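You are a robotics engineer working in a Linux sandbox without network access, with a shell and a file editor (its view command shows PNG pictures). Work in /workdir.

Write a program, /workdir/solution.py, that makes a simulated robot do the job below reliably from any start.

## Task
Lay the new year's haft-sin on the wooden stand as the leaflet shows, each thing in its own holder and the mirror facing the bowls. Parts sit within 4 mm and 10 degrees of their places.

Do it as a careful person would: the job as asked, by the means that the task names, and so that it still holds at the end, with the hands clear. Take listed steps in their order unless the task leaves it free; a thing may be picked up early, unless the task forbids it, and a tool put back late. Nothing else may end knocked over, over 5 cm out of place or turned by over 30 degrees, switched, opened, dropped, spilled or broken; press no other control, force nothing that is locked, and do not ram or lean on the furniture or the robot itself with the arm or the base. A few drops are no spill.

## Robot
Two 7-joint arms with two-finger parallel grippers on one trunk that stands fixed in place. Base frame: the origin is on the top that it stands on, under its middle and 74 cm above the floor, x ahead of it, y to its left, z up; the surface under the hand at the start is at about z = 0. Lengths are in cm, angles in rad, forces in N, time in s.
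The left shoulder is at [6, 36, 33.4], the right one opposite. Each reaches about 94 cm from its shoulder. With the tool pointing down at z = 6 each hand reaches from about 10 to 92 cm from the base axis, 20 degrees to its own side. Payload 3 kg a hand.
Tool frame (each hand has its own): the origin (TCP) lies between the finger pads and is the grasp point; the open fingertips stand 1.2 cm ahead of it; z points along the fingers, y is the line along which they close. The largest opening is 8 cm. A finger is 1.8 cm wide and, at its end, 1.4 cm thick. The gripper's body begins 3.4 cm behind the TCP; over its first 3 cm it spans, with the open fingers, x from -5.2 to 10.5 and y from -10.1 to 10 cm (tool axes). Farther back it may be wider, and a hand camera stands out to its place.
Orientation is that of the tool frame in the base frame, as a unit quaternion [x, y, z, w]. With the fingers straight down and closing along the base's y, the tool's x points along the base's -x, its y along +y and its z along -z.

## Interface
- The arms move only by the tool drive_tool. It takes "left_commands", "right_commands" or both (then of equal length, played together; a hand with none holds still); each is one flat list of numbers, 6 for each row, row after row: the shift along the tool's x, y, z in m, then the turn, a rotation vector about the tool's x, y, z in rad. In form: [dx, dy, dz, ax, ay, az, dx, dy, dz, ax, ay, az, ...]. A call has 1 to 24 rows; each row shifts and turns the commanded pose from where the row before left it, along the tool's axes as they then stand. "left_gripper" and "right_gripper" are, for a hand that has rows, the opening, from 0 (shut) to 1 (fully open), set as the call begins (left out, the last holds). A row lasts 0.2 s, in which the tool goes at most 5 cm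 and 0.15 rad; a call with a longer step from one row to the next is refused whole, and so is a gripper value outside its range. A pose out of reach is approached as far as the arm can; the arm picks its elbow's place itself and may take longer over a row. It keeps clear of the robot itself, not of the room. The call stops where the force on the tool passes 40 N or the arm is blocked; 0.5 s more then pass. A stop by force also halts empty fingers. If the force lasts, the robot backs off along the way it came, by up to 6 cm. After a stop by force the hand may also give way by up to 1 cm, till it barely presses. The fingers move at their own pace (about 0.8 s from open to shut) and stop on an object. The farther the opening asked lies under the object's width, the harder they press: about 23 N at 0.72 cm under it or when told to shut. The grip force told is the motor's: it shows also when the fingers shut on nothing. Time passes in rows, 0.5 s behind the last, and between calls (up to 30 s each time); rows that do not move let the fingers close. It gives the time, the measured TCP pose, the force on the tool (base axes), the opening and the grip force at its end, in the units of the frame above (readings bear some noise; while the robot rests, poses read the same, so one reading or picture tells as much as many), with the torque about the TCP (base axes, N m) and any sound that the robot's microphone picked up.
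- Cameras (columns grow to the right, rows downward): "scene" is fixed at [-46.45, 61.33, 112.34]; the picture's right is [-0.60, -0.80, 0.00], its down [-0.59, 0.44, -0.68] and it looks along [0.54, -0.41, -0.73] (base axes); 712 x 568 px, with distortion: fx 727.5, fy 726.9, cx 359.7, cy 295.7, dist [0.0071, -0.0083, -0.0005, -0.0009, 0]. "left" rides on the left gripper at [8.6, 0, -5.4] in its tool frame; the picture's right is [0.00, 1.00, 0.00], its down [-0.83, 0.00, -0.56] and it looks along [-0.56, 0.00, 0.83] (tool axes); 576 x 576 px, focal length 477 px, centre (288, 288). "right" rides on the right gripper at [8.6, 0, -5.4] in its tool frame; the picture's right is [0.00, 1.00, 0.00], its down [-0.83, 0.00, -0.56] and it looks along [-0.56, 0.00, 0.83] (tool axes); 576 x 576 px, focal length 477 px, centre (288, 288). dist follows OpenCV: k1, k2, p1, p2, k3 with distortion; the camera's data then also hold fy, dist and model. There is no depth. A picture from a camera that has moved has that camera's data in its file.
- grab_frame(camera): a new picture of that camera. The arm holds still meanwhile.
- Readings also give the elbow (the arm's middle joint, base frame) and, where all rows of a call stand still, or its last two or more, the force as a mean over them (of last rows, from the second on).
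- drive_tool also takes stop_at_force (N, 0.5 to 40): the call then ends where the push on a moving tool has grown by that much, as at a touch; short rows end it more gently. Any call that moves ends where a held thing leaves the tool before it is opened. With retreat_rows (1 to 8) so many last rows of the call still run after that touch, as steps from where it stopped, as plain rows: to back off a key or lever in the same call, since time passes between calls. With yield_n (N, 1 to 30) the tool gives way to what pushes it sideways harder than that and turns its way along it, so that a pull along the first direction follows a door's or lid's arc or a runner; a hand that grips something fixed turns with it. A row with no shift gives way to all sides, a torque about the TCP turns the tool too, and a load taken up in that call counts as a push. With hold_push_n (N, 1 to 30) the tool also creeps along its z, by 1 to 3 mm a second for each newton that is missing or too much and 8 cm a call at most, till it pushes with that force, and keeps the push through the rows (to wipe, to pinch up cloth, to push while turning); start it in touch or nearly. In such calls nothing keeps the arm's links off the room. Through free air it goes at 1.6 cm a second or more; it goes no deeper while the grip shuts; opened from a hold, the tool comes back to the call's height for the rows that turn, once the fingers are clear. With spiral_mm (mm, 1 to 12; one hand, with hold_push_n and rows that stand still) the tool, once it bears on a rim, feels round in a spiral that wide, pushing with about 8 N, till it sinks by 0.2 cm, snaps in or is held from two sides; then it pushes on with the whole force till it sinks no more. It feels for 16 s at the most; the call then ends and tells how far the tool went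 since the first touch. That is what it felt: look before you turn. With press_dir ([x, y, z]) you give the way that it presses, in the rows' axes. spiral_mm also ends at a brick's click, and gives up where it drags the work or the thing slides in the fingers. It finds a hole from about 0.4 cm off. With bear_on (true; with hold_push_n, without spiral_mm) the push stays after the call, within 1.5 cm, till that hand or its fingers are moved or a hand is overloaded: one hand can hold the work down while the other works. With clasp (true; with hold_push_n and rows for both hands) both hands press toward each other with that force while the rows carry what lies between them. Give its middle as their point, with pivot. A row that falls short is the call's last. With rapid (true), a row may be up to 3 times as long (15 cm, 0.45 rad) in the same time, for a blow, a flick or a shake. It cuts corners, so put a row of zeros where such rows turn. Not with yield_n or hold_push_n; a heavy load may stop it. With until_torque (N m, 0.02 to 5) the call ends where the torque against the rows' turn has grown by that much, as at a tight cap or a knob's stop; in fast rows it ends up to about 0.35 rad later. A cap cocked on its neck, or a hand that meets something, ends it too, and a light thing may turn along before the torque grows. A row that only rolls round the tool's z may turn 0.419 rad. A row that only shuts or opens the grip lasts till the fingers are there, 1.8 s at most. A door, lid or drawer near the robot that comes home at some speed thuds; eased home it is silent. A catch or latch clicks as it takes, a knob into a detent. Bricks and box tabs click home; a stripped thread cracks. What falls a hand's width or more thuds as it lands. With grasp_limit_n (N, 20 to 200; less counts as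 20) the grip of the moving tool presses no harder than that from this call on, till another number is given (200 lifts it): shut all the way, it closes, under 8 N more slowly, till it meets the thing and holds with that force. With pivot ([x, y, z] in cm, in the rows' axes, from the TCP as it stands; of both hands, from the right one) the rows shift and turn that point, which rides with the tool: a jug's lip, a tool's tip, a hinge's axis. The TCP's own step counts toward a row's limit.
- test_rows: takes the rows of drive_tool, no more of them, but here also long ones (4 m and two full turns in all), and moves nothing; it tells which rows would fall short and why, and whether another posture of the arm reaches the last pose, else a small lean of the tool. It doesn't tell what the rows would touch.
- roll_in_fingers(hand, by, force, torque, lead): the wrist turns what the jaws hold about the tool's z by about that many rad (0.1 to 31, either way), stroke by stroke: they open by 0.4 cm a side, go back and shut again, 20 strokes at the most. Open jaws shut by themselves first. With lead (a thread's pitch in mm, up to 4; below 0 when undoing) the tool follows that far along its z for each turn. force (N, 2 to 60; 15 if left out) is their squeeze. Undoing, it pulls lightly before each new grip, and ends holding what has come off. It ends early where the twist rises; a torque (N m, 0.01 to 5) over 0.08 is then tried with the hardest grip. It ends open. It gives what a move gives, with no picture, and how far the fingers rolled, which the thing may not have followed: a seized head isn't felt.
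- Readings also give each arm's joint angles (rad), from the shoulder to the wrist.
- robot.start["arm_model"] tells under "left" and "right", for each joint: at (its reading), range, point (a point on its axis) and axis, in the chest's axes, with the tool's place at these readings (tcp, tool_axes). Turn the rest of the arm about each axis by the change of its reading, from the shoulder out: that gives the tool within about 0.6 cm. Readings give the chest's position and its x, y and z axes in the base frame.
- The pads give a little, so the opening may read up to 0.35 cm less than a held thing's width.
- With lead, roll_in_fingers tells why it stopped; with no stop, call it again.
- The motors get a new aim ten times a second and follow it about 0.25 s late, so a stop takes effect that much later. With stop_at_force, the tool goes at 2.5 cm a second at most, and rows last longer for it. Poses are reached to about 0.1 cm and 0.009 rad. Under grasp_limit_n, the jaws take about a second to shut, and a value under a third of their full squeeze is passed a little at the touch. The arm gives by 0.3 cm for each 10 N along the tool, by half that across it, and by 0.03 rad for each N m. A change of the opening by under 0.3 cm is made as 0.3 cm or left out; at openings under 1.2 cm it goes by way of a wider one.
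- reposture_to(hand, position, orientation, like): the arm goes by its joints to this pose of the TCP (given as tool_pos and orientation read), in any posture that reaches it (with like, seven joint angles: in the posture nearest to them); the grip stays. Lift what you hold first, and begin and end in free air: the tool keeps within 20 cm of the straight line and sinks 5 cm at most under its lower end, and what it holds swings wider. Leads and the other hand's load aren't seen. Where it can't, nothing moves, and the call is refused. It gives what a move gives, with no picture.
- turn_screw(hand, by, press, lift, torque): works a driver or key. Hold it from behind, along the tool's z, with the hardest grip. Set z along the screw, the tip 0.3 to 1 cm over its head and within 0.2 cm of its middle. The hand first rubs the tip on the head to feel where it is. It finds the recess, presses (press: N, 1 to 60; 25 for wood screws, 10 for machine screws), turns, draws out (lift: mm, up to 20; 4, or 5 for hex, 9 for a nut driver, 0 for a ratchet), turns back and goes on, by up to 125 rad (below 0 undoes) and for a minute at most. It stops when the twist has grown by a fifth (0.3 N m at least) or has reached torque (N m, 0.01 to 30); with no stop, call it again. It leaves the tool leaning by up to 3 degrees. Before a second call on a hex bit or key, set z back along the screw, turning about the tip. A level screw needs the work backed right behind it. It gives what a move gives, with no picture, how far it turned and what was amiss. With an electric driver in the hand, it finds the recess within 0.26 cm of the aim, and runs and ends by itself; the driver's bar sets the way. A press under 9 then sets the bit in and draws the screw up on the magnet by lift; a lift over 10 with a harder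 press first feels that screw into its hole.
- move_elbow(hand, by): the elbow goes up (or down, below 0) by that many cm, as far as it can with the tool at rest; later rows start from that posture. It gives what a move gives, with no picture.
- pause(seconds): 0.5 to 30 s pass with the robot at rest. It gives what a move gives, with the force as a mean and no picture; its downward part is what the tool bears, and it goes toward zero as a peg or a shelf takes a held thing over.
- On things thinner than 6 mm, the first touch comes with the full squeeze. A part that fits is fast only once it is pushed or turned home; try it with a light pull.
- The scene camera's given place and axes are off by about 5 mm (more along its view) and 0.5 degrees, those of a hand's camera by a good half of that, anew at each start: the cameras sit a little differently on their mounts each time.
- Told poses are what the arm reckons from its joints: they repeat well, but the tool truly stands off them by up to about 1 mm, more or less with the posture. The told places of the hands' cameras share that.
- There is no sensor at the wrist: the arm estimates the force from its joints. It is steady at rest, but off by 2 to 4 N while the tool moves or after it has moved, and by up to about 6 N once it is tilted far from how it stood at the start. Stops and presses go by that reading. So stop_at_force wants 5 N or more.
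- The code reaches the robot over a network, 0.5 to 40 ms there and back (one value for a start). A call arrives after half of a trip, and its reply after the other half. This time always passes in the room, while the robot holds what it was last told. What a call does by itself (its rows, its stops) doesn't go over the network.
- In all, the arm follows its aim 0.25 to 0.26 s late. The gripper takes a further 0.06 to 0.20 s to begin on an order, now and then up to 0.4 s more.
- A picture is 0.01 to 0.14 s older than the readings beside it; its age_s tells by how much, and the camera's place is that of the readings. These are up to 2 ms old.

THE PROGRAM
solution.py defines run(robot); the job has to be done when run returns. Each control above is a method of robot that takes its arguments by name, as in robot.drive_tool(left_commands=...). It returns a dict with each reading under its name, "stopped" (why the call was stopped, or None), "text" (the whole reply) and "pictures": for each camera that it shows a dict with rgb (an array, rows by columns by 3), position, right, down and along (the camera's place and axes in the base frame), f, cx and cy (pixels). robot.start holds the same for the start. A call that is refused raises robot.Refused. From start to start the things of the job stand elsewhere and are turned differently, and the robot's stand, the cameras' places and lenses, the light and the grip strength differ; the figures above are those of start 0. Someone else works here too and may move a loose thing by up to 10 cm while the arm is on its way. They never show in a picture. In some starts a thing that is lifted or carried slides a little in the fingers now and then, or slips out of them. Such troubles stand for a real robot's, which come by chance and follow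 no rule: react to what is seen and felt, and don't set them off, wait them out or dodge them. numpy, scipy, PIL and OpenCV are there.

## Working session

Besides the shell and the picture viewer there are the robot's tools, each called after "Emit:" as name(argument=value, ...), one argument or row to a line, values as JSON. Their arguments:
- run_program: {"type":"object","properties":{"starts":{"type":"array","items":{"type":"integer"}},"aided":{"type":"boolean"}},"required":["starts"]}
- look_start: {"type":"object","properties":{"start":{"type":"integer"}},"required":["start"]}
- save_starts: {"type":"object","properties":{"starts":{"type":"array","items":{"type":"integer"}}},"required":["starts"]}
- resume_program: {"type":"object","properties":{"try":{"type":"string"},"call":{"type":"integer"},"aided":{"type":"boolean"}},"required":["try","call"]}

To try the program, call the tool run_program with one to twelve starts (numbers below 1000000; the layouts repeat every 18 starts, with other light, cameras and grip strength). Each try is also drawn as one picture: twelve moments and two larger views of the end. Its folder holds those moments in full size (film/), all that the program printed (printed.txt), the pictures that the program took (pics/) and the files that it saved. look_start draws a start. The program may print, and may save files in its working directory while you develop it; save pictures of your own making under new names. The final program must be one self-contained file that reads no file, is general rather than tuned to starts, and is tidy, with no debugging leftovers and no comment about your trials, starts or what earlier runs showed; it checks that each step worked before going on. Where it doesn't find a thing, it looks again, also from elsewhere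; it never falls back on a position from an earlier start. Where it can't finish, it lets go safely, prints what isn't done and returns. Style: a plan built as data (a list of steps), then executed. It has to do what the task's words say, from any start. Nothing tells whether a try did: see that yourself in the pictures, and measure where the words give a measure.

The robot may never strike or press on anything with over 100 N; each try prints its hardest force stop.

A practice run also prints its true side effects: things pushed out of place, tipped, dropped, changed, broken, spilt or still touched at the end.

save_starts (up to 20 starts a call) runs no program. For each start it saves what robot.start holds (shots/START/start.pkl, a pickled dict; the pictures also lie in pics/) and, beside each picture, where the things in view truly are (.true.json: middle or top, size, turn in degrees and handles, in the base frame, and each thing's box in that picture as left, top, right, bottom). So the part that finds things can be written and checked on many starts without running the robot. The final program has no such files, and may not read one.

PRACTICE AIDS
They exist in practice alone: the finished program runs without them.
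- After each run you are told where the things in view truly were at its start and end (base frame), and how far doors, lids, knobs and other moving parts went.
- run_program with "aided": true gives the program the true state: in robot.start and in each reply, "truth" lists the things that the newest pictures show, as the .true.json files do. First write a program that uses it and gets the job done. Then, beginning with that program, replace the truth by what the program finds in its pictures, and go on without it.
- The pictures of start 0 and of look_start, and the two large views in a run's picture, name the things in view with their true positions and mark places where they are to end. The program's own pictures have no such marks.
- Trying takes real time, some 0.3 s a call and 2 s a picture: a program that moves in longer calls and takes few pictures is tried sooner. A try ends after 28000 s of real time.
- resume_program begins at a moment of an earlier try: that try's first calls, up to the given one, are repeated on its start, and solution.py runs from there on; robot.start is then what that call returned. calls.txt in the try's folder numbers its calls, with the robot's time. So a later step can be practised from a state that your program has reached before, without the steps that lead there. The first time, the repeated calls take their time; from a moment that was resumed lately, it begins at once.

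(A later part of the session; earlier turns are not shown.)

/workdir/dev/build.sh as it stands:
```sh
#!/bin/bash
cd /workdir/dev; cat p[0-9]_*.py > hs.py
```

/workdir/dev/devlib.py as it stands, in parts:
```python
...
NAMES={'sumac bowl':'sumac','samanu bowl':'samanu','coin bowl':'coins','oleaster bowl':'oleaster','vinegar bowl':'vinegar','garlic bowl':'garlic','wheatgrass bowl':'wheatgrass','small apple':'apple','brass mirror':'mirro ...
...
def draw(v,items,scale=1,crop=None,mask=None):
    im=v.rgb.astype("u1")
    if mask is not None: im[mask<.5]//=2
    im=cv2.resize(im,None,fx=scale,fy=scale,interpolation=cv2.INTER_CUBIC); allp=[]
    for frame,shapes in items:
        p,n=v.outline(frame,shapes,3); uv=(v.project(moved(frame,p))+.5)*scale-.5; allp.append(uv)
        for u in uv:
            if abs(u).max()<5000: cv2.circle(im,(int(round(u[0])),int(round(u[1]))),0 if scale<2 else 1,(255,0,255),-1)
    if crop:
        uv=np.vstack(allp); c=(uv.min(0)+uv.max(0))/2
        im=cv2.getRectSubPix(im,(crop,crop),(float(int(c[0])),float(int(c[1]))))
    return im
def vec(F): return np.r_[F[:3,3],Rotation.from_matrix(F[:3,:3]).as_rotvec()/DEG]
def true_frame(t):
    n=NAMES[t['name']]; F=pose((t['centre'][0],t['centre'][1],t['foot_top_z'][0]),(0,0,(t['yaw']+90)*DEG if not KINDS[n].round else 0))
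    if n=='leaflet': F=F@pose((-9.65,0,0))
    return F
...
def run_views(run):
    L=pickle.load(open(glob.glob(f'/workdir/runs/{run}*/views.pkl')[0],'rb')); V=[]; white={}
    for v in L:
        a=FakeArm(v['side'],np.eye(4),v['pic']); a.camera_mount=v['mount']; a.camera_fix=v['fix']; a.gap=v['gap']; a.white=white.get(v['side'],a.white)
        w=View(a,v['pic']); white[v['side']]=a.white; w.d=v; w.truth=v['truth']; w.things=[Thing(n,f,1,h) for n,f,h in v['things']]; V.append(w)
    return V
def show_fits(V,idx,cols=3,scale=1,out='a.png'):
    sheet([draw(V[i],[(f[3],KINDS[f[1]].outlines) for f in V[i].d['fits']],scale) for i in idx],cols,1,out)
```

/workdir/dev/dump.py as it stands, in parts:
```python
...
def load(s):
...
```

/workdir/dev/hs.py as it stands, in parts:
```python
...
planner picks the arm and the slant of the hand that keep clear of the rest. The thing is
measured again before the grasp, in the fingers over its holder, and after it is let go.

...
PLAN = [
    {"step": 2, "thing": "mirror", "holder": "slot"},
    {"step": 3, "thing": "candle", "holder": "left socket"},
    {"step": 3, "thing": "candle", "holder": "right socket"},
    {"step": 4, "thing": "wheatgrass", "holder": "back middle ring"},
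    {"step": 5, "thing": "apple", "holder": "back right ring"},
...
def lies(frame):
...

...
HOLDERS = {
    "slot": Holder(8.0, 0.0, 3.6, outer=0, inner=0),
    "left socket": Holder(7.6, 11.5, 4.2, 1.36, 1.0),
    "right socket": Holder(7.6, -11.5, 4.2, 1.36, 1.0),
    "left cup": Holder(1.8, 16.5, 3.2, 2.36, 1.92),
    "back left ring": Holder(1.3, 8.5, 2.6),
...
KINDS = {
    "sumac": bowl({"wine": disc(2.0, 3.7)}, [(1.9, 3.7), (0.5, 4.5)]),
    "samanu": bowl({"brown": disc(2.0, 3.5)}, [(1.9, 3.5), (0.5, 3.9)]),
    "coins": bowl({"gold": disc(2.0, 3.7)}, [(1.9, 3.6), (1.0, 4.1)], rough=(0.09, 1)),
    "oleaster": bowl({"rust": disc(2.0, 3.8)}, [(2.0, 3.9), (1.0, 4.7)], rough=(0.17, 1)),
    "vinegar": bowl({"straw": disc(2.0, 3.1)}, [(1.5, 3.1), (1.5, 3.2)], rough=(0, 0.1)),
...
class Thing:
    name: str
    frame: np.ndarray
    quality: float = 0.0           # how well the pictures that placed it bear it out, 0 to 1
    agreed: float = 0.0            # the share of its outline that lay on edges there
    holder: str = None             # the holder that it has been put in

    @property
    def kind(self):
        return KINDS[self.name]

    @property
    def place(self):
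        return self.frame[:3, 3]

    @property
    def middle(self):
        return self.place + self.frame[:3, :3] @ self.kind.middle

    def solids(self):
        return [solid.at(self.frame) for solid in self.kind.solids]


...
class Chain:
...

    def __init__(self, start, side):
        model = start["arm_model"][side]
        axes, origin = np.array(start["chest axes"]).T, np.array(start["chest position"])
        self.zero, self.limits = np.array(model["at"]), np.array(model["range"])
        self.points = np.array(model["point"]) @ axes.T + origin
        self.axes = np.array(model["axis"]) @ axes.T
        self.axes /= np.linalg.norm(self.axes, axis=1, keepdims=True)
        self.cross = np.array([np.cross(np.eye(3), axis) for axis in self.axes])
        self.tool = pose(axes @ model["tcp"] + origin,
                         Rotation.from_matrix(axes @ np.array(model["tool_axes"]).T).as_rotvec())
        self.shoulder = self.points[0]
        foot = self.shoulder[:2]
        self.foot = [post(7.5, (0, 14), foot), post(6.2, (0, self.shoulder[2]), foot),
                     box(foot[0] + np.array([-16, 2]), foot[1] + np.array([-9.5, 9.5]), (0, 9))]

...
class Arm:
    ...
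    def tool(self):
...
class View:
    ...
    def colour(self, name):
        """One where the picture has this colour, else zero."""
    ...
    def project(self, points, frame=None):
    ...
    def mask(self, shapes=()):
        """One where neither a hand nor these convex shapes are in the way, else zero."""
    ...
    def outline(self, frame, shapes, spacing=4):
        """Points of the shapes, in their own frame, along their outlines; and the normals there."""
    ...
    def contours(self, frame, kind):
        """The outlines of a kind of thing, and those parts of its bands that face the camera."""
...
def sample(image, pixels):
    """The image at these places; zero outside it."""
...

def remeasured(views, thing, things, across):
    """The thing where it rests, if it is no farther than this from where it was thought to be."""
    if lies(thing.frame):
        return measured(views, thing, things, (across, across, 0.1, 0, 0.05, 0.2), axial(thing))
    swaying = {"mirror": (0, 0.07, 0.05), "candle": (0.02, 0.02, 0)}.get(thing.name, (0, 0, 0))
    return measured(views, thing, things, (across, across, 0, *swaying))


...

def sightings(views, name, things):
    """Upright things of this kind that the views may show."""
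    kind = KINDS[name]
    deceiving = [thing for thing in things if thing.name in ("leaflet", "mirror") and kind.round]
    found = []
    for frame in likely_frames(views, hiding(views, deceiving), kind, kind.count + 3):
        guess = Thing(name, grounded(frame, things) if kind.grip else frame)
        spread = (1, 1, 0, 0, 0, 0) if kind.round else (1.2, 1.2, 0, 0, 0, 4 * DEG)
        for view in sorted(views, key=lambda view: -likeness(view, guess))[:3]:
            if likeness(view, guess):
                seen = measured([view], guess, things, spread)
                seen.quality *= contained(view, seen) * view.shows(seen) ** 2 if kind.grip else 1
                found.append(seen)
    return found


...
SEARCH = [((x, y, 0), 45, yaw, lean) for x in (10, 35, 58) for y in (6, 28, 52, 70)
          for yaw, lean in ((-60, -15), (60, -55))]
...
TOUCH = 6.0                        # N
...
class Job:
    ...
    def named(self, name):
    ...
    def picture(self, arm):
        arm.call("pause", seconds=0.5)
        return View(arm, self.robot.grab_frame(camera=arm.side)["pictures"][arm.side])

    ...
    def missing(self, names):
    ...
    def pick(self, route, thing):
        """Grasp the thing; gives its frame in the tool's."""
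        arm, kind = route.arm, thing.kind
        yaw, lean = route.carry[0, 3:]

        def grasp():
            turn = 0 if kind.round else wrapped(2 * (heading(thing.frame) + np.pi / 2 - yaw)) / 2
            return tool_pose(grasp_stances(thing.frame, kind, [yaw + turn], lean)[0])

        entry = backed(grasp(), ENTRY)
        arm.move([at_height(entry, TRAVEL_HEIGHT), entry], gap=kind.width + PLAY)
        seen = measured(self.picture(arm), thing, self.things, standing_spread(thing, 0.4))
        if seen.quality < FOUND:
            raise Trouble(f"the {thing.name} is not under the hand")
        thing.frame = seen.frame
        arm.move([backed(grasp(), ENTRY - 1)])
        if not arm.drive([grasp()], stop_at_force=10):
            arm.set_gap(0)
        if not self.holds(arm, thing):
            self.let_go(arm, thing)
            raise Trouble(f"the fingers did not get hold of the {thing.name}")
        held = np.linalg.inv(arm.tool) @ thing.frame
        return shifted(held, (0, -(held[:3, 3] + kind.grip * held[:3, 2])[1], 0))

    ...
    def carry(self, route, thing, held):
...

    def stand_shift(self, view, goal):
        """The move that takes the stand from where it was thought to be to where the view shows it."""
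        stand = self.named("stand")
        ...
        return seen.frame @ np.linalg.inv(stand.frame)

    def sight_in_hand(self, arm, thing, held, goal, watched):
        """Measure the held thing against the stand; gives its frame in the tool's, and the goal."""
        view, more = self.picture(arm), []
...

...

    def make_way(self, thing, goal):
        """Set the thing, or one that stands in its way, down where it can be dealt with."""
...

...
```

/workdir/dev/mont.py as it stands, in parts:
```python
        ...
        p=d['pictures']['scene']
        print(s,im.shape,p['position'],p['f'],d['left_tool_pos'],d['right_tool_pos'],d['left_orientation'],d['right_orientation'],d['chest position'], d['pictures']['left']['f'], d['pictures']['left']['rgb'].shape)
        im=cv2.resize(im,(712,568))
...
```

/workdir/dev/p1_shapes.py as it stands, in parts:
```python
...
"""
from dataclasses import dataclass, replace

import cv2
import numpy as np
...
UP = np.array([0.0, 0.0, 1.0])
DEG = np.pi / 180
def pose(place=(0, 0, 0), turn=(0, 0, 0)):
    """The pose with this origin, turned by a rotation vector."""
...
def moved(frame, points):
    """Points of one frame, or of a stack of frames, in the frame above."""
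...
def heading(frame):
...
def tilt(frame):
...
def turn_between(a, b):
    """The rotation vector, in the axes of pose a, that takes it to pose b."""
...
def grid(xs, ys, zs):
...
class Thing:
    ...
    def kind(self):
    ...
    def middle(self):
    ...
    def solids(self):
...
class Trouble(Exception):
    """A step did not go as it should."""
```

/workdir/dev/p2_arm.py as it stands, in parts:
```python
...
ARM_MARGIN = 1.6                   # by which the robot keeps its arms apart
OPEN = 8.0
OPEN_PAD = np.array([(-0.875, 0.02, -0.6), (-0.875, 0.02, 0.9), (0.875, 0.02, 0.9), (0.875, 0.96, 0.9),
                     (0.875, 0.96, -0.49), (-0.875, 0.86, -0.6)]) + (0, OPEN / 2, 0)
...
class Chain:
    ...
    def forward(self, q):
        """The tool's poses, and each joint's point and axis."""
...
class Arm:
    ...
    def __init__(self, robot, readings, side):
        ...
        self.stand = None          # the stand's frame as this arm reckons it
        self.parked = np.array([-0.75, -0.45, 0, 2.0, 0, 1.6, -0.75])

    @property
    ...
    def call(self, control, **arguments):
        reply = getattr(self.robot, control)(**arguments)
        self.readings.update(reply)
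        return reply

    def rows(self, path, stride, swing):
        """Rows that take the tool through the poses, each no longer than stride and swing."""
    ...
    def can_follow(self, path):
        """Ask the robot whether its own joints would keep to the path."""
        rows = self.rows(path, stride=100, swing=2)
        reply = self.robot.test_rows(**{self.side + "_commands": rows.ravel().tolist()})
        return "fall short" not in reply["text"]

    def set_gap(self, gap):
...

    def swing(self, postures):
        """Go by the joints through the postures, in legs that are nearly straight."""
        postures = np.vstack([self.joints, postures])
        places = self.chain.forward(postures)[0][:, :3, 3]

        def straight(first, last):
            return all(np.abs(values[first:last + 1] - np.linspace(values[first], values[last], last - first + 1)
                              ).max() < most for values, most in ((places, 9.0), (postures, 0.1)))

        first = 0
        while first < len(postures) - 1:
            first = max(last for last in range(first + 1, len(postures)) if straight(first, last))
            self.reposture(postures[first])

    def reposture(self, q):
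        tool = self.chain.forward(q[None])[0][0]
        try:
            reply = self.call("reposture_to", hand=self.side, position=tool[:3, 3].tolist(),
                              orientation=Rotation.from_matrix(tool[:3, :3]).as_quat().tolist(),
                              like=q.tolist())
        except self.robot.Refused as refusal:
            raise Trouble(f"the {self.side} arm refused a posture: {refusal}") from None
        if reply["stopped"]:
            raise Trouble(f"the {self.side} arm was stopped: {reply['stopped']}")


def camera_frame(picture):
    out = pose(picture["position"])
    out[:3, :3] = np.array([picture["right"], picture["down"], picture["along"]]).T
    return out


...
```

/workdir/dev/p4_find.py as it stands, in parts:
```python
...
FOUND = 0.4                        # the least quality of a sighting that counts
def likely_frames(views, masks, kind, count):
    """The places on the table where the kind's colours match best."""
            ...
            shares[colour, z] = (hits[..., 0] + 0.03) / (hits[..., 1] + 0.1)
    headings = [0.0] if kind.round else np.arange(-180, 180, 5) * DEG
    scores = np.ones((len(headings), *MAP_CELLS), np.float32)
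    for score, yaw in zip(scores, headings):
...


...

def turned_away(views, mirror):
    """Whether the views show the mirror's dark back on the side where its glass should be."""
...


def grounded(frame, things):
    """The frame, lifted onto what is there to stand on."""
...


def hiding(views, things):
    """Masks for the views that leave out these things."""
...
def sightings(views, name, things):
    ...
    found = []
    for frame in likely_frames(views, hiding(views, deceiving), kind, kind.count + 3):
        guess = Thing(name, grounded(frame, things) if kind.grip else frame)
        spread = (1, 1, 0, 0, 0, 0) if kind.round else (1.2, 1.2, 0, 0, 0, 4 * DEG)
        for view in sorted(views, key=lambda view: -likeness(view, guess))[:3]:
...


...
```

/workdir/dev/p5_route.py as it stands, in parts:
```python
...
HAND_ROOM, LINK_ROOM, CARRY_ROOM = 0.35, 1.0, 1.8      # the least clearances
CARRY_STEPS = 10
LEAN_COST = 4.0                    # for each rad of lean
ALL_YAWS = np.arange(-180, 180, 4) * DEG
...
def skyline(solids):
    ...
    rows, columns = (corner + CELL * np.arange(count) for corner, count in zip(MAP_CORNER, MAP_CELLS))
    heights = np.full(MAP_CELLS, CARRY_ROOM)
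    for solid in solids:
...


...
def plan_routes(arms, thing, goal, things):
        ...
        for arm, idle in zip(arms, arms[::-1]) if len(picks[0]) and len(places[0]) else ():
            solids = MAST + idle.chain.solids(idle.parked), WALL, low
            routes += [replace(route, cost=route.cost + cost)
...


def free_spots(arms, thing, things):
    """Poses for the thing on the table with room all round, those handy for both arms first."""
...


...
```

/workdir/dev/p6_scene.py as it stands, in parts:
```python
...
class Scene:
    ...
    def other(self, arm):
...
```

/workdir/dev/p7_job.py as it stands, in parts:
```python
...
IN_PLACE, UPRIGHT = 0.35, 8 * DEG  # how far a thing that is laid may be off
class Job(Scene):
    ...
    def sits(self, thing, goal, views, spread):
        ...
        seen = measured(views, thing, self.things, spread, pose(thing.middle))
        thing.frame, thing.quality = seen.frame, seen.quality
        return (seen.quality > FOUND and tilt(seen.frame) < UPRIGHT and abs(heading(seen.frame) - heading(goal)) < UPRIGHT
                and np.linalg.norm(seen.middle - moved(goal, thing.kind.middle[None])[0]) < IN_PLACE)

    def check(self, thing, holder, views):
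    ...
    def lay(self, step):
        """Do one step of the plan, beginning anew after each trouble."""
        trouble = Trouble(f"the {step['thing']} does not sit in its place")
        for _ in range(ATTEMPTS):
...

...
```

```bash
cd /workdir/dev; export OMP_NUM_THREADS=1 OPENBLAS_NUM_THREADS=1; sleep 100; cat o1.txt
python3 - <<'EOF'
def sub(f,*pairs):
    s=open(f).read()
    for a,b in zip(pairs[::2],pairs[1::2]):
        assert s.count(a)==1,(f,a,s.count(a))
        s=s.replace(a,b)
    open(f,'w').write(s)
open('ed.py','w').write('''def sub(f,*pairs):
    s=open(f).read()
    for a,b in zip(pairs[::2],pairs[1::2]):
        assert s.count(a)==1,(f,a,s.count(a))
        s=s.replace(a,b)
    open(f,'w').write(s)
''')
sub('p1_shapes.py','from dataclasses import dataclass, replace\n','from dataclasses import dataclass, replace\nfrom itertools import islice\n')
s=open('p2_arm.py').read()
a=s.index('    def swing(self, postures):'); b=s.index('def camera_frame(picture):')
s=s[:a]+'''    def swing(self, postures):
        """Go by the joints through the postures, in legs that are nearly straight; tells whether it did."""
        postures = np.vstack([self.joints, postures])
        tools = self.chain.forward(postures)[0]

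        def straight(first, last):
            return all(np.abs(values[first:last + 1] - np.linspace(values[first], values[last], last - first + 1)
                              ).max() < most for values, most in ((tools[:, :3, 3], 9.0), (postures, 0.1)))

        at = 0
        while at < len(postures) - 1:
            at = max(last for last in range(at + 1, len(postures)) if straight(at, last))
            turn = Rotation.from_matrix(tools[at, :3, :3]).as_quat()
            try:
                if self.call("reposture_to", hand=self.side, position=tools[at, :3, 3].tolist(),
                             orientation=turn.tolist(), like=postures[at].tolist())["stopped"]:
                    return False
            except Trouble:
                return False
        return True


def joint_ways(start, end):
    """Postures along the straight way between two, and along ways by a raised arm."""
    first, half, last = (np.r_[q[0], RAISED, q[6]] for q in (start, (start + end) / 2, end))
    return [np.vstack([np.linspace(a, b, int(np.abs(a - b).max() / 0.08) + 2)[1:]
                       for a, b in zip([start, *stops], [*stops, end])])
            for stops in ([], [half], [first], [last], [first, last])]


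'''+s[b:]
open('p2_arm.py','w').write(s)
sub('p2_arm.py','''        reply = getattr(self.robot, control)(**arguments)
''','''        try:
            reply = getattr(self.robot, control)(**arguments)
        except self.robot.Refused as refusal:
            raise Trouble(f"the {self.side} arm refused a move: {refusal}") from None
''','''        self.parked = np.array([-0.75, -0.45, 0, 2.0, 0, 1.6, -0.75])
''','','''OPEN = 8.0
''','''PARKED = np.array([-1.5, 0, 0, 1.9, 0, 1.4, -0.75])    # joints of an idle arm, swung out to its side
RAISED = np.array([-0.45, 0, 2.0, 0, 1.6])             # middle joints that hold the hand high
OPEN = 8.0
''','''        rows = self.rows(path, stride=100, swing=2)
        reply = self.robot.test_rows(**{self.side + "_commands": rows.ravel().tolist()})
        return "fall short" not in reply["text"]
''','''        rows = self.rows(path, stride=100, swing=2).ravel().tolist()
        try:
            return "fall short" not in self.robot.test_rows(**{self.side + "_commands": rows})["text"]
        except self.robot.Refused:
            return False
''')
sub('p5_route.py','idle.chain.solids(idle.parked)','idle.chain.solids(PARKED)',
'heights = np.full(MAP_CELLS, CARRY_ROOM)','heights = np.full(MAP_CELLS, CARRY_HEIGHT)',
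'CARRY_STEPS = 10\n','CARRY_HEIGHT = 6.0                 # the least for a load, so that it passes over a stray bowl\nCARRY_STEPS = 10\n',
'def free_spots(','''def varied(routes, count=6):
    """The best routes of which no two are alike."""
    chosen = []
    for route in routes:
        if all(route.arm is not other.arm or np.abs(route.joints - other.joints).max() > 0.6
               or abs(route.carry[-1, 3] - other.carry[-1, 3]) > 0.8 for other in chosen):
            chosen.append(route)
    return chosen[:count]


def free_spots(''')
s=open('p4_find.py').read()
a=s.index('def turned_away('); b=s.index('def grounded(')
s=s[:a]+'''def faced(views, thing):
    """The thing's frame; a mirror's is turned round if its dark back shows where its glass should be."""
    if thing.name != "mirror":
        return thing.frame
    points = moved(thing.frame, grid([0], np.linspace(-3, 3, 5), [5, 7, 9, 11]))
    votes = 0.0
    for view in views:
        toward = view.frame[:3, 3] - points.mean(0)
        back = sample(view.colour("plum") * view.mask(), view.project(points)).mean()
        votes -= (back > 0.7) * (toward @ thing.frame[:3, 0]) / np.linalg.norm(toward)
    return thing.frame @ pose(turn=np.pi * UP * (votes > 0.25))


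'''+s[b:]
open('p4_find.py','w').write(s)
sub('p4_find.py','''    headings = [0.0] if kind.round else np.arange(-180, 180, 5) * DEG
''','''    headings = [0.0] if kind.round else np.arange(-180, 180, 5) * DEG
''','''    for frame in likely_frames(views, hiding(views, deceiving), kind, kind.count + 3):
        guess = Thing(name, grounded(frame, things) if kind.grip else frame)
''','''    frames = likely_frames(views, hiding(views, deceiving), kind, kind.count + 3)
    if name == "stand":
        frames += [frame @ pose(turn=np.pi * UP) for frame in frames[:1]]
    for frame in frames:
        guess = Thing(name, grounded(frame, things) if kind.grip else frame)
        if name == "mirror":
            guess.frame = guess.frame @ pose(turn=np.pi * UP * (frame[0, 0] < 0))
            guess.frame = faced(views, guess)
''')
sub('p7_job.py','''        thing.frame, thing.quality = seen.frame, seen.quality
        return (seen.quality > FOUND and tilt(seen.frame) < UPRIGHT and abs(heading(seen.frame) - heading(goal)) < UPRIGHT
                and np.linalg.norm(seen.middle - moved(goal, thing.kind.middle[None])[0]) < IN_PLACE)
''','''        thing.frame, thing.quality = faced(views, seen), seen.quality
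        return (thing.quality > FOUND and np.linalg.norm(turn_between(goal, thing.frame)) < UPRIGHT
                and np.linalg.norm(thing.middle - moved(goal, thing.kind.middle[None])[0]) < IN_PLACE)
''')
EOF
python3 -c "
import pickle
L=pickle.load(open('lay.pkl','rb'))
print([round(t['yaw']+90) for l in L.values() for t in l if 'mirror' in t['name']] if isinstance(L,dict) else [round(t['yaw']+90) for l in L for t in l if 'mirror' in t['name']])"
```

```text
[-10, 25, 1, -15, 6, -33, 10, 2, 3, 13, 17, 6, -21, 32, 3, -13, -2, -6]
```

```bash
cd /workdir/dev; cat > tracer.py <<'EOF'
# dev-only tracing of hs.Job
import sys,pickle,traceback,time,numpy as np,cv2
sys.path.insert(0,'/workdir/dev')
import hs
from hs import *
from devlib import NAMES,vec
LOG=open('trace.txt','w'); VIEWS=[]; STATE={'truth':[],'n':0,'t':0,'job':None}
def say(*a): print(*a,file=LOG,flush=True)
class Spy:
    def __init__(s,r): s._r=r; s.start=r.start; s.Refused=r.Refused
    def __getattr__(s,n):
        f=getattr(s._r,n)
        def g(**k):
            STATE['n']+=1
            r=f(**k)
            if n=='grab_frame': STATE['truth']=r.get('truth') or []; STATE['pic']=r['pictures'][k['camera']]
            if n=='test_rows' and 'fall short' in r['text']: say('   test_rows:',r['text'][:200].replace('\n',' '))
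            if r.get('time'): STATE['t']=r['time']
            if 'left the tool' in (r.get('stopped') or ''): say('   DROP at',r['left_tool_pos'] if 'left_commands' in k else r['right_tool_pos'])
            elif r.get('stopped') and not k.get('stop_at_force')==TOUCH: say('   stopped',n,r['stopped'][:150])
            return r
        return g
def true_of(th):
    tr=[t for t in STATE['truth'] if NAMES.get(t['name'])==th.name]
    return min(tr,key=lambda t:np.linalg.norm(np.array(t['centre'])-th.middle)) if tr else None
def true_err(th):
    t=true_of(th)
    if not t: return ''
    return 'err %s truetilt %s'%(np.r_[th.middle[:2]-t['centre'][:2],moved(th.frame,th.kind.hull)[:,2].min()-t['foot_top_z'][0] if lies(th.frame) else th.place[2]-t['foot_top_z'][0]],t['tilt'])
def wrap(cls,name,before=None,after=None):
    f=getattr(cls,name)
    def g(*a,**k):
        if before: before(*a,**k)
        r=f(*a,**k)
        if after: after(r,*a,**k)
        return r
    setattr(cls,name,g)
def keep(v,arm):
    v.n=len(VIEWS); VIEWS.append(dict(side=arm.side,pic=STATE['pic'],gap=arm.gap,mount=arm.camera_mount,fix=arm.camera_fix.copy(),truth=STATE['truth'],fits=[],things=[(t.name,t.frame.copy(),t.holder) for t in STATE['job'].things],tool=arm.tool,call=STATE['n']))
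wrap(hs,'picture',after=keep)
wrap(Scene,'__init__',before=lambda job,r:STATE.update(job=job))
def meas(r,views,thing,things,spread,pivot=None):
    names=[sys._getframe(i).f_code.co_name for i in (2,3,4)]
    caller=next(n for n in names if n not in('remeasured','<genexpr>','<listcomp>','g'))
    if caller in('sightings','refresh'): return
    for w in views: VIEWS[w.n]['fits'].append((caller,r.name,thing.frame.copy(),camera_frame(VIEWS[w.n]['pic'])@np.linalg.inv(w.told)@r.frame))
    P=thing.frame if pivot is None else pivot
    d=vec(np.linalg.inv(P)@r.frame@np.linalg.inv(thing.frame)@P)
    if r.name=='stand':
        if names[1]=='sight_in_hand' or caller!='stand_shift': say(f'   v{views[0].n} stand a{r.agreed:.2f} {d[:3]}')
    else: say(f'   v{[v.n for v in views]} {caller} {r.name} q{r.quality:.2f} a{r.agreed:.2f} change {d} tilt {tilt(r.frame)/DEG:.1f}',true_err(r))
wrap(hs,'measured',after=meas)
wrap(Scene,'survey',after=lambda r,job:say('survey t',STATE['t'],'views',len(VIEWS),[(t.name,round(t.quality,2)) for t in job.things if t.quality<.7],'missing',job.missing(KINDS),vec(job.named('stand').frame),*[vec(a.camera_fix) for a in job.arms]))
wrap(Job,'attempt',before=lambda job,n,h:say('LAY',n,h,'t',STATE['t'],'call',STATE['n']))
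wrap(Job,'inspect',before=lambda job:say('LAY inspect t',STATE['t'],'call',STATE['n']))
wrap(Scene,'search',before=lambda job,*a:say('  SEARCH',a,job.last_seen.get(a[0])),after=lambda r,job,n:say('  FOUND',job.things[-1].middle,'tilt',round(tilt(job.things[-1].frame)/DEG),true_err(job.things[-1])))
wrap(Scene,'travel',after=lambda r,job,arm,q:r or say('   NO TRAVEL',arm.side,arm.joints,q))
wrap(Job,'line_up',after=lambda r,job,th,g:say('  route',r and (r.arm.side,r.carry[0]/[1,1,1,DEG,DEG],r.carry[-1]/[1,1,1,DEG,DEG],round(r.cost,1))))
wrap(Job,'pick',after=lambda r,job,route,th:say('  held',vec(r)[:3],'gap',route.arm.gap))
def drove(r,arm,path,**k):
    if k.get('stop_at_force')==TOUCH: say('   touch miss',arm.tool[:3,3]-path[-1][:3,3]-UP,'gap',arm.gap,bool(r))
wrap(Job,'watch',after=lambda r,job,arm,th:say('  watch',r,job.other(arm).tool[:3,3]))
def sat(r,job,th,goal,views,spread):
    if views: say('  sits',r,'off',th.middle-moved(goal,th.kind.middle[None])[0])
wrap(Job,'sits',after=sat)
wrap(Job,'make_way',before=lambda *a:say('  MAKE WAY'))
wrap(Arm,'drive',after=drove)
oi=Trouble.__init__
def ti(s,*a):
    if 'does not sit' not in a[0]: say('  TROUBLE',*a,'t',STATE.get('t'),'call',STATE['n'])
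    oi(s,*a)
Trouble.__init__=ti
def verdict():
    """true errors of the things against their holders, from the newest truths"""
    last={}
    for v in VIEWS:
        for t in v['truth']:
            n=NAMES.get(t['name'])
            if n=='candle': n+='L' if t['centre'][1]>STATE['job'].named('stand').place[1] else 'R'
            last[n]=t
    if 'stand' not in last: return
    S=true_stand=pose((*last['stand']['centre'][:2],0),(0,0,(last['stand']['yaw']+90)*DEG)); out=[]; ok=True
    for st in PLAN:
        n=st['thing']+({'left socket':'L','right socket':'R'}.get(st['holder'],'')); h=HOLDERS[st['holder']]
        if n not in last: out.append(n+' unseen'); ok=False; continue
        t=last[n]; e=np.r_[np.array(t['centre'][:2])-moved(S,np.array([[h.x,h.y,0]]))[0,:2],t['foot_top_z'][0]-1.8]
        if np.linalg.norm(e)>.21 or t['tilt']>3: out.append(f"{n} {e} tilt {t['tilt']}")
        ok&=np.linalg.norm(e)<.4 and t['tilt']<10
    say('VERDICT','ok' if ok else 'BAD',last['stand']['centre'],*out)
def run(robot,main=None):
    t0=time.process_time()
    try: (main or hs.run)(Spy(robot))
    except Exception: say(traceback.format_exc()[-900:]); print(traceback.format_exc()[-150:])
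    try: verdict()
    except Exception: say(traceback.format_exc()[-300:])
    say('END t',STATE.get('t'),'cpu',round(time.process_time()-t0),'views',len(VIEWS)); pickle.dump(VIEWS,open('views.pkl','wb'))
EOF
cat > sm.sh <<'EOF'
#!/bin/bash
# short summary of traces: sm.sh 013
for d in /workdir/runs/$1_*; do echo "== $(basename $d) $(tail -1 $d/trace.txt | cut -c1-50) touches $(grep -c 'touch miss' $d/trace.txt) $(grep VERDICT $d/trace.txt | cut -c1-300)"; grep -E "^LAY|TROUBLE|DROP|SEARCH|FOUND|MAKE|sits False|watch False|Error|test_rows|stopped|NO TRAVEL" $d/trace.txt | awk '/^LAY/{l=$0;next}{if(l!=""){print l;l=""};print}' | cut -c1-${2:-130} | head -${3:-25}; done
EOF
cat o1.txt; ps aux | grep t_park | head -3; df -h /workdir | tail -1; du -sh /workdir/runs
```

```text
/dev/vda        252G  2.8G   79G   4% /
1.3G	/workdir/runs
```

```bash
cd /workdir/dev; export OMP_NUM_THREADS=1 OPENBLAS_NUM_THREADS=1; while pgrep -f t_park.py >/dev/null; do sleep 5; done; cat o1.txt; ./build.sh; python3 -m pyflakes hs.py 2>&1 | head; python3 -c "import hs"
```

```text
[-1.5, 0, 0, 1.9, 0, 1.4, -0.75] 356s mean cost 6.87 0:coin(23,-37)>(54,15)5s 1:coin(15,-51)>(54,-9)8s 2:garl(6,-23)>(57,9)5s 3:appl(15,48)>(30,-33)11s 9:yell(3,-22)>vine(12,-18)137s 11:coin(23,-48)>(30,12)5s 13:olea(25,36)>(57,15)6s 15:coin(17,-46)>(12,-12)13s
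python3.13: No module named pyflakes
```

Emit:
run_program(
  starts=[3,4],
  aided=true,
)

```text
start 3: the program ran to its end; ended at 531 s after 258 calls; force stops 0; side effects: none; picture: runs/019_start3/film.png
truly, at the start (base frame, cm): sumac bowl middle [19.3, -23.6, 2.3], turned -63.0 degrees; samanu bowl middle [55.6, 26.2, 2.0], turned 176.0 degrees; coin bowl middle [13.4, 3.5, 2.0], turned -150.0 degrees; oleaster bowl middle [43.3, 71.7, 2.4], turned 78.0 degrees; vinegar bowl middle [16.2, 17.2, 1.8], turned 44.0 degrees; garlic bowl middle [41.7, -24.0, 2.9], turned 132.0 degrees; wheatgrass bowl middle [67.7, 48.0, 4.4], turned -144.0 degrees; brass mirror middle [42.3, 52.5, 9.1], turned -105.0 degrees; red taper candle middle [41.0, 59.6, 6.3], turned -105.0 degrees; blue wooden egg middle [23.1, -6.9, 2.7], turned -33.0 degrees; red taper candle middle [37.7, 47.0, 6.3], turned -105.0 degrees; yellow wooden egg middle [49.0, -8.6, 2.7], turned 70.0 degrees; candle holder middle [40.5, 53.0, 1.4], turned -105.0 degrees; leaflet middle [65.1, -8.1, 13.3], turned -86.0 degrees; egg rest middle [43.0, -11.5, 1.0], turned -90.0 degrees; wooden stand middle [33.2, 20.0, 2.1], turned -90.0 degrees
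truly, at the end (base frame, cm): sumac bowl middle [19.3, -23.6, 2.3], turned -63.0 degrees; samanu bowl middle [55.6, 26.2, 2.0], turned 176.0 degrees; coin bowl middle [13.4, 3.5, 2.0], turned -150.0 degrees; oleaster bowl middle [43.3, 71.7, 2.4], turned 78.0 degrees; vinegar bowl middle [16.2, 17.2, 1.8], turned 44.0 degrees; garlic bowl middle [41.7, -24.0, 2.9], turned 132.0 degrees; wheatgrass bowl middle [34.3, 20.0, 6.2], turned -62.0 degrees; brass mirror middle [41.2, 20.0, 10.1], turned -90.0 degrees; red taper candle middle [40.8, 8.5, 7.3], turned 174.0 degrees; blue wooden egg middle [23.1, -6.9, 2.7], turned -33.0 degrees; red taper candle middle [40.8, 31.5, 7.3], turned -129.0 degrees; yellow wooden egg middle [49.0, -8.6, 2.7], turned 70.0 degrees
Stopped: no arm can bring the apple to its place.
Not done: step 5, the apple into the back right ring.
Not done: step 5, the garlic into the back left ring.
Not done: step 6, the yellow egg into the right cup.
Not done: step 6, the blue egg into the left cup.
Not done: step 7, the samanu into the second front ring.
Not done: step 7, the sumac into the first front ring.
Not done: step 8, the vinegar into the fifth front ring.
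Not done: step 8, the oleaster into the fourth front ring.
Not done: step 8, the coins into the third front ring.

start 4: the program ran to its end; ended at 534 s after 468 calls; force stops 0; side effects: none; picture: runs/019_start4/film.png
truly, at the start (base frame, cm): sumac bowl middle [29.5, -18.7, 2.3], turned -83.0 degrees; samanu bowl middle [26.2, 43.5, 2.0], turned 97.0 degrees; coin bowl middle [8.7, -18.2, 2.0], turned 58.0 degrees; oleaster bowl middle [12.8, 13.2, 2.4], turned -57.0 degrees; vinegar bowl middle [42.3, -36.9, 1.8], turned 118.0 degrees; garlic bowl middle [30.6, -31.2, 2.9], turned -15.0 degrees; wheatgrass bowl middle [58.2, 27.9, 4.4], turned 138.0 degrees; small apple middle [41.0, 62.2, 2.6], turned -171.0 degrees; brass mirror middle [43.5, 43.4, 9.1], turned -84.0 degrees; red taper candle middle [39.8, 49.6, 6.3], turned -84.0 degrees; blue wooden egg middle [54.1, 2.1, 2.7], turned -15.0 degrees; red taper candle middle [41.1, 36.7, 6.3], turned -84.0 degrees; yellow wooden egg middle [17.4, -11.5, 2.7], turned -145.0 degrees; candle holder middle [41.7, 43.3, 1.4], turned -84.0 degrees; wooden stand middle [33.2, 10.0, 2.1], turned -90.0 degrees; egg rest middle [43.0, -21.5, 1.0], turned -90.0 degrees
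truly, at the end (base frame, cm): sumac bowl middle [29.5, -18.7, 2.3], turned -83.0 degrees; samanu bowl middle [26.2, 43.5, 2.0], turned 97.0 degrees; coin bowl middle [8.7, -18.2, 2.0], turned 58.0 degrees; oleaster bowl middle [12.8, 13.2, 2.4], turned -57.0 degrees; vinegar bowl middle [42.3, -36.9, 1.8], turned 118.0 degrees; garlic bowl middle [30.6, -31.2, 2.9], turned -15.0 degrees; wheatgrass bowl middle [58.2, 27.9, 4.4], turned 138.0 degrees; small apple middle [41.0, 62.2, 2.6], turned -171.0 degrees; brass mirror middle [41.2, 10.0, 10.1], turned -90.0 degrees; red taper candle middle [39.9, 49.8, 6.3], turned -85.0 degrees; blue wooden egg middle [54.1, 2.1, 2.7], turned -15.0 degrees; red taper candle middle [42.9, 35.6, 7.2], turned -89.0 degrees; yellow wooden egg middle [17.4, -11.5, 2.7], turned -145.0 degrees
Stopped: the fingers did not get hold of the candle.
Not done: step 3, the candle into the left socket.
Not done: step 3, the candle into the right socket.
Not done: step 4, the wheatgrass into the back middle ring.
Not done: step 5, the apple into the back right ring.
Not done: step 5, the garlic into the back left ring.
Not done: step 6, the yellow egg into the right cup.
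Not done: step 6, the blue egg into the left cup.
Not done: step 7, the samanu into the second front ring.
Not done: step 7, the sumac into the first front ring.
Not done: step 8, the vinegar into the fifth front ring.
Not done: step 8, the oleaster into the fourth front ring.
Not done: step 8, the coins into the third front ring.
```

```bash
cd /workdir/dev; cut -c1-190 ../runs/019_start4/trace.txt | head -40; echo; grep -v "stand a" ../runs/019_start3/trace.txt | cut -c1-170 | head -50
```

```text
survey t 102.5 views 16 [('coins', np.float64(0.64)), ('oleaster', np.float64(0.5))] missing [] [33.35  9.95  0.    0.    0.    0.04] [ 0.01 -0.3  -0.55  0.12 -0.41 -0.04] [ 0.02  0.01  0.11
LAY mirror slot t 102.5 call 76
  route ('left', array([ 43.58,  43.57,  26.3 , 275.86,   0.  ]), array([ 41.35,   9.95,  26.3 , 270.04,   0.  ]), np.float64(5.1))
   v[17] pick mirror q0.90 a0.74 change [-0.11  0.11  0.   -0.    0.61  0.32] tilt 0.2 err [ 0.1   0.18 -0.  ] truetilt 0
  held [-0.   -0.   14.17] gap 0.8
  watch True [50.3  -5.53 30.76]
   v18 stand a0.79 [ 0.    0.05 -0.  ]
   v19 stand a0.74 [-0.02  0.02 -0.01]
   v[18, 19] sight_in_hand mirror q1.00 a0.77 change [-0.09 -0.    0.24 -0.43  0.34 -0.35] tilt 1.1 err [0.07 0.23 0.28] truetilt 0
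   v[18, 19] sight_in_hand mirror q1.00 a0.76 change [-0.1  -0.01  0.3  -0.44  0.39 -0.42] tilt 1.1 err [0.06 0.24 0.35] truetilt 0
   touch miss [ 0.07 -0.07  2.03] gap 0.8 True
   v20 stand a0.81 [ 0.01  0.04 -0.  ]
   v21 stand a0.73 [-0.02  0.02 -0.01]
   v[20, 21] sight_in_hand mirror q1.00 a0.74 change [ 0.01 -0.01  0.   -0.28  0.65 -0.23] tilt 1.0 err [0.09 0.27 0.24] truetilt 1
   v[20, 21] sight_in_hand mirror q1.00 a0.71 change [ 0.18  0.04  0.38  0.51 -0.33  0.62] tilt 1.4 err [ 0.22 -0.    0.62] truetilt 1
   touch miss [ 0.09 -0.02  2.06] gap 0.8 True
   v22 stand a0.79 [-0.    0.08  0.  ]
   v23 stand a0.74 [-0.04  0.03 -0.01]
   v[22, 23] sight_in_hand mirror q1.00 a0.75 change [-0.01  0.02  0.04  0.09 -0.48  0.27] tilt 1.0 err [0.09 0.26 0.35] truetilt 1
   v[22, 23] sight_in_hand mirror q1.00 a0.75 change [-0.01  0.02  0.04  0.09 -0.52  0.27] tilt 1.0 err [0.09 0.26 0.35] truetilt 1
   touch miss [-0.01 -0.    2.11] gap 0.8 True
   v24 stand a0.80 [-0.    0.04  0.01]
   v25 stand a0.74 [-0.03  0.02 -0.01]
   v[24, 25] sight_in_hand mirror q1.00 a0.75 change [ 0.03 -0.01  0.01  0.05  0.34 -0.16] tilt 1.0 err [0.05 0.2  0.31] truetilt 1
   v[24, 25] sight_in_hand mirror q1.00 a0.75 change [ 0.05 -0.01  0.02  0.05  0.46 -0.15] tilt 1.1 err [0.05 0.19 0.33] truetilt 1
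   touch miss [-0.02 -0.06  2.09] gap 0.8 True
   v26 stand a0.79 [-0.    0.05  0.  ]
   v27 stand a0.75 [-0.04  0.03 -0.02]
   v[26, 27] sight_in_hand mirror q1.00 a0.72 change [ 0.02  0.01  0.07  0.11 -0.2   0.21] tilt 1.1 err [0.08 0.15 0.43] truetilt 1
   v[26, 27] sight_in_hand mirror q1.00 a0.75 change [ 0.03  0.02  0.09  0.11 -0.2   0.34] tilt 1.1 err [0.09 0.14 0.45] truetilt 1
   touch miss [0.03 0.02 2.14] gap 0.8 True
   v28 stand a0.80 [-0.    0.07  0.  ]
   v29 stand a0.76 [-0.01  0.02  0.  ]
   v[28, 29] sight_in_hand mirror q1.00 a0.74 change [-0.04 -0.02 -0.06 -0.14  0.49 -0.35] tilt 0.9 err [0.02 0.31 0.36] truetilt 1
   v[28, 29] sight_in_hand mirror q1.00 a0.74 change [-0.05 -0.03 -0.08 -0.17  0.45 -0.41] tilt 0.9 err [0.01 0.32 0.33] truetilt 1
   touch miss [-0.02 -0.02  2.1 ] gap 0.8 True
   v30 stand a0.81 [-0.01  0.06  0.02]
   v31 stand a0.73 [-0.03  0.02 -0.01]
   v[30, 31] sight_in_hand mirror q1.00 a0.73 change [ 0.04  0.01  0.01  0.13 -0.06  0.12] tilt 0.9 err [0.05 0.22 0.39] truetilt 1
   v[30, 31] sight_in_hand mirror q1.00 a0.76 change [ 0.15  0.06  0.33  0.72 -1.31  0.95] tilt 1.9 err [ 0.16 -0.02  0.71] truetilt 1

survey t 100.9 views 15 [('wheatgrass', np.float64(0.6))] missing [] [33.29 20.03  0.    0.    0.    0.08] [ 0.01  0.11 -0.15 -0.05  0.17 -0.11] [-0.07 -0.12 -0.15 -0.45 
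LAY mirror slot t 100.9 call 74
  route ('left', array([ 42.21,  52.71,  26.3 , 254.93,   0.  ]), array([ 41.29,  20.04,  26.3 , 270.08,   0.  ]), np.float64(5.4))
   v[16] pick mirror q1.00 a0.75 change [ 0.14  0.17  0.    0.   -0.71  0.16] tilt 0.0 err [-0.07  0.22 -0.  ] truetilt 0
  held [-0.02  0.   14.17] gap 0.8
  watch True [30.16  0.72 26.59]
   v[17, 18] sight_in_hand mirror q1.00 a0.77 change [-0.05  0.02  0.04  0.56  0.42  0.39] tilt 0.7 err [0.08 0.3  0.02] truetilt 0
   v[17, 18] sight_in_hand mirror q1.00 a0.77 change [-0.11  0.04  0.19  0.52  0.29  0.54] tilt 0.6 err [0.1  0.34 0.18] truetilt 0
   touch miss [-0.02 -0.    1.88] gap 0.8 True
   v[19, 20] sight_in_hand mirror q1.00 a0.81 change [-0.05  0.01  0.19 -0.13 -0.37  0.02] tilt 0.6 err [0.16 0.33 0.3 ] truetilt 1
   v[19, 20] sight_in_hand mirror q1.00 a0.73 change [-0.    0.01  0.05 -0.3  -0.28 -0.02] tilt 0.6 err [0.15 0.29 0.16] truetilt 1
   touch miss [-0.02 -0.05  2.06] gap 0.8 True
   v[21, 22] sight_in_hand mirror q1.00 a0.82 change [-0.02  0.01  0.1   0.05 -0.07  0.05] tilt 0.0 err [0.1  0.26 0.29] truetilt 0
   v[21, 22] sight_in_hand mirror q1.00 a0.83 change [-0.02  0.    0.13  0.06 -0.08  0.03] tilt 0.0 err [0.1  0.26 0.33] truetilt 0
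   touch miss [ 0.08 -0.03  0.38] gap 0.8 True
   v[23] sits mirror q0.83 a0.71 change [-0.16  0.05  0.   -0.53  0.47  0.  ] tilt 0.7 err [-0.07  0.1   0.  ] truetilt 0
  sits True off [-0.16  0.05  0.  ]
LAY candle left socket t 164.6 call 120
  route ('left', array([ 37.67,  47.21,  14.  , -20.  ,   0.  ]), array([ 40.88,  31.54,  14.  , -44.  ,   0.  ]), np.float64(4.7))
   v[25] pick candle q1.00 a0.72 change [ 0.11 -0.03  0.    0.33  0.27 -0.  ] tilt 1.1 err [-0.01  0.1   0.  ] truetilt 0
  held [0.09 0.   8.02] gap 1.78
   v[26] sight_in_hand candle q0.87 a0.61 change [-0.1   0.    0.18  0.21 -1.21  0.  ] tilt 1.2 err [0.04 0.14 0.15] truetilt 1
   v[26] sight_in_hand candle q1.00 a0.92 change [-0.39 -0.    0.25  0.13 -3.01  0.  ] tilt 3.1 err [-0.12  0.29  0.24] truetilt 1
   touch miss [ 0.01 -0.    0.29] gap 1.78 True
   v[27] sits candle q1.00 a0.74 change [-0.06  0.01  0.    1.48  1.41  0.  ] tilt 2.0 err [0.02 0.05 0.  ] truetilt 0
  sits True off [-0.06  0.01  0.  ]
LAY candle right socket t 196.7 call 146
  route ('left', array([41.02, 59.75, 14.84, 40.  ,  0.  ]), array([ 40.91,   8.54,  14.84, -40.  ,   0.  ]), np.float64(3.0))
   v[29] pick candle q0.94 a0.65 change [-0.01 -0.06  0.   -0.73  1.04  0.  ] tilt 0.3 err [ 0.08  0.18 -0.  ] truetilt 0
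  held [0.07 0.   8.05] gap 1.76
   v[30] sight_in_hand candle q0.89 a0.63 change [-0.12  0.    0.18 -0.56  0.65 -0.  ] tilt 1.0 err [0.07 0.04 0.2 ] truetilt 1
   v[30] sight_in_hand candle q1.00 a0.95 change [-0.45  0.    0.26 -0.47 -1.53 -0.  ] tilt 1.7 err [-0.11  0.19  0.28] truetilt 1
   touch miss [-0.08  0.06  0.27] gap 1.74 True
   v[31] sits candle q1.00 a0.78 change [-0.04  0.04 -0.    1.11  1.36 -0.  ] tilt 1.8 err [0.07 0.08 0.  ] truetilt 0
  sits True off [-0.04  0.04  0.  ]
LAY wheatgrass back middle ring t 232.7 call 172
  route ('left', array([ 67.81,  48.46,  21.29, 140.  , -58.  ]), array([  33.97,   19.76,   21.29, -140.  ,  -58.  ]), np.float64(6.9))
   v[33] pick wheatgrass q1.00 a0.76 change [ 0.06 -0.    0.    0.    0.    0.  ] tilt 0.0 err [-0.07  0.25  0.  ] truetilt 0
  held [-2.72  0.    2.19] gap 5.44
   v[34] sight_in_hand wheatgrass q0.00 a0.00 change [ 0. -0.  0. -0.  0. -0.] tilt 0.0 err [0.03 0.07 0.53] truetilt 3
   v[34] sight_in_hand wheatgrass q0.00 a0.00 change [ 0. -0.  0. -0.  0. -0.] tilt 0.0 err [0.03 0.07 0.53] truetilt 3
   touch miss [ 0.02 -0.03  0.79] gap 5.4 True
  watch False [  9.69 -88.51  38.59]
   v[35] sight_in_hand wheatgrass q0.00 a0.00 change [ 0.  0.  0.  0. -0. -0.] tilt 0.0 err [0.05 0.07 0.5 ] truetilt 3
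   v[35] sight_in_hand wheatgrass q0.00 a0.00 change [ 0.  0.  0.  0. -0. -0.] tilt 0.0 err [0.05 0.07 0.5 ] truetilt 3
   touch miss [-0.01  0.07  0.69] gap 5.4 True
   v[36] sits wheatgrass q1.00 a0.90 change [ 0.11  0.01  0.   -0.9   1.49 -0.  ] tilt 1.7 err [0.1  0.05 0.  ] truetilt 0
  sits True off [0.11 0.01 0.  ]
LAY apple back right ring t 281.9 call 205
  route None
```

```bash
cd /workdir/dev; export OMP_NUM_THREADS=1 OPENBLAS_NUM_THREADS=1; python3 - <<'EOF'
from ed import sub
sub('devlib.py','''    for frame,shapes in items:
        p,n=v.outline(frame,shapes,3); uv''','''    for frame,shapes in items:
        p,n=v.contours(frame,shapes) if isinstance(shapes,Kind) else v.outline(frame,shapes,3); uv''','KINDS[f[1]].outlines) for f in V[i].d[\'fits\']]','KINDS[f[1]]) for f in V[i].d[\'fits\'] if only is None or f[1]==only][pick]',"out='a.png'):","out='a.png',only=None,pick=slice(None)):")
from devlib import *
V=run_views('019_start4')
show_fits(V,[18,19],2,1.4,only='mirror',pick=slice(0,1))
EOF
cat shapefit.py | head -40; cat dump.py
```

```text
from devlib import *
from scipy.optimize import least_squares
def shapefit(items,make,p,sig,reaches=(6,4,3,2,2,1.5),shift=(1,1,.05),vivid=2.2):
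    # items: (view,frame,mask); per item free shift
    p=np.array(p,float); p0=p.copy(); n=len(p); d=np.zeros((len(items),3))
    for reach in reaches:
        rows=[];rhs=[]
        for k,(v,F,mask) in enumerate(items):
            G=shifted(F,d[k]); S=make(p); Sd=[make(p+1e-3*np.eye(n)[j]) for j in range(n)]
            for si,shape in enumerate(S):
                uv=v.project(moved(G,shape)); o=cv2.convexHull(uv.astype('f4'),returnPoints=False)[:,0]; o2=np.roll(o,-1)
                e=uv[o2]-uv[o]; l=np.linalg.norm(e,axis=1); c=np.cumsum(l); t=np.arange(0,c[-1]-1e-3,3); s=np.searchsorted(c,t,'right'); w=((c[s]-t)/l[s])[:,None]
                N=e[s,::-1]*(1,-1)/l[s,None]; at=lambda sh,G:v.project(moved(G,sh[o][s]*w+sh[o2][s]*(1-w)))
                u=at(shape,G); off=nearest_edges(v.edges(u,N,reach,mask,vivid),reach); ok=~np.isnan(off)
                J=np.zeros((len(u),n+3*len(items)))
                for j in range(n): J[:,j]=((at(Sd[j][si],G)-u)*N).sum(1)/1e-3
                for j in range(3): J[:,n+3*k+j]=((at(shape,shifted(G,1e-3*np.eye(3)[j]))-u)*N).sum(1)/1e-3
                rows.append(J[ok]); rhs.append(off[ok])
        J=np.vstack(rows); r=np.concatenate(rhs); x=np.zeros(J.shape[1]); pr=1/np.r_[sig*np.ones(n),np.tile(shift,len(items))]**2; cur=np.r_[p-p0,d.ravel()]
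        for _ in range(6):
            w=.3/(1+((r-J@x)/(reach/4))**2); x=np.linalg.solve((J.T*w)@J+np.diag(pr),(J.T*w)@r-pr*cur)
        p=p+x[:n]; d=d+x[n:].reshape(-1,3)
    print('p',p,'medres %.2f'%np.median(abs(r-J@x)),'n',len(items),'shift rms',d.std(0))
    return p,[shifted(F,d[k]) for k,(v,F,m) in enumerate(items)]
def gather(names,starts=(18,20,21,22,23,24,25,27),maxd=46):
    out=[]
    for s in starts:
        arms,V,T=calibrated(s); things=[Thing(NAMES[t['name']],true_frame(t)) for t in T]
        for th in things:
            if th.name not in names: continue
            for v in V:
                m=v.mask_for(th,things)
                if np.linalg.norm(v.frame[:3,3]-th.place)<maxd and sample(v.mask(),v.project(moved(th.frame,th.kind.hull))).min()>.99 and (likeness(v,th) or 0)>.7: out.append((v,th.frame,m))
    return out
import pickle,sys,glob,cv2,numpy as np
def load(s):
    f=sorted(glob.glob(f'/workdir/runs/006_start{s}/views.pkl'))[0]
    return pickle.load(open(f,'rb'))
def sheet(ims,cols,scale,out,rot=True):
    ims=[cv2.resize(i[::-1,::-1] if rot else i,None,fx=scale,fy=scale,interpolation=cv2.INTER_AREA if scale<1 else cv2.INTER_CUBIC) for i in ims]
    h=max(i.shape[0] for i in ims); w=max(i.shape[1] for i in ims)
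    rows=-(-len(ims)//cols); S=np.zeros((rows*h,cols*w,3),np.uint8)
    for k,i in enumerate(ims): S[k//cols*h:k//cols*h+i.shape[0],k%cols*w:k%cols*w+i.shape[1]]=i
    cv2.imwrite(out,S[...,::-1])
if __name__=='__main__':
    L=load(int(sys.argv[1])); sheet([v['pic']['rgb'] for v in L],4,0.7,'a.png')
```

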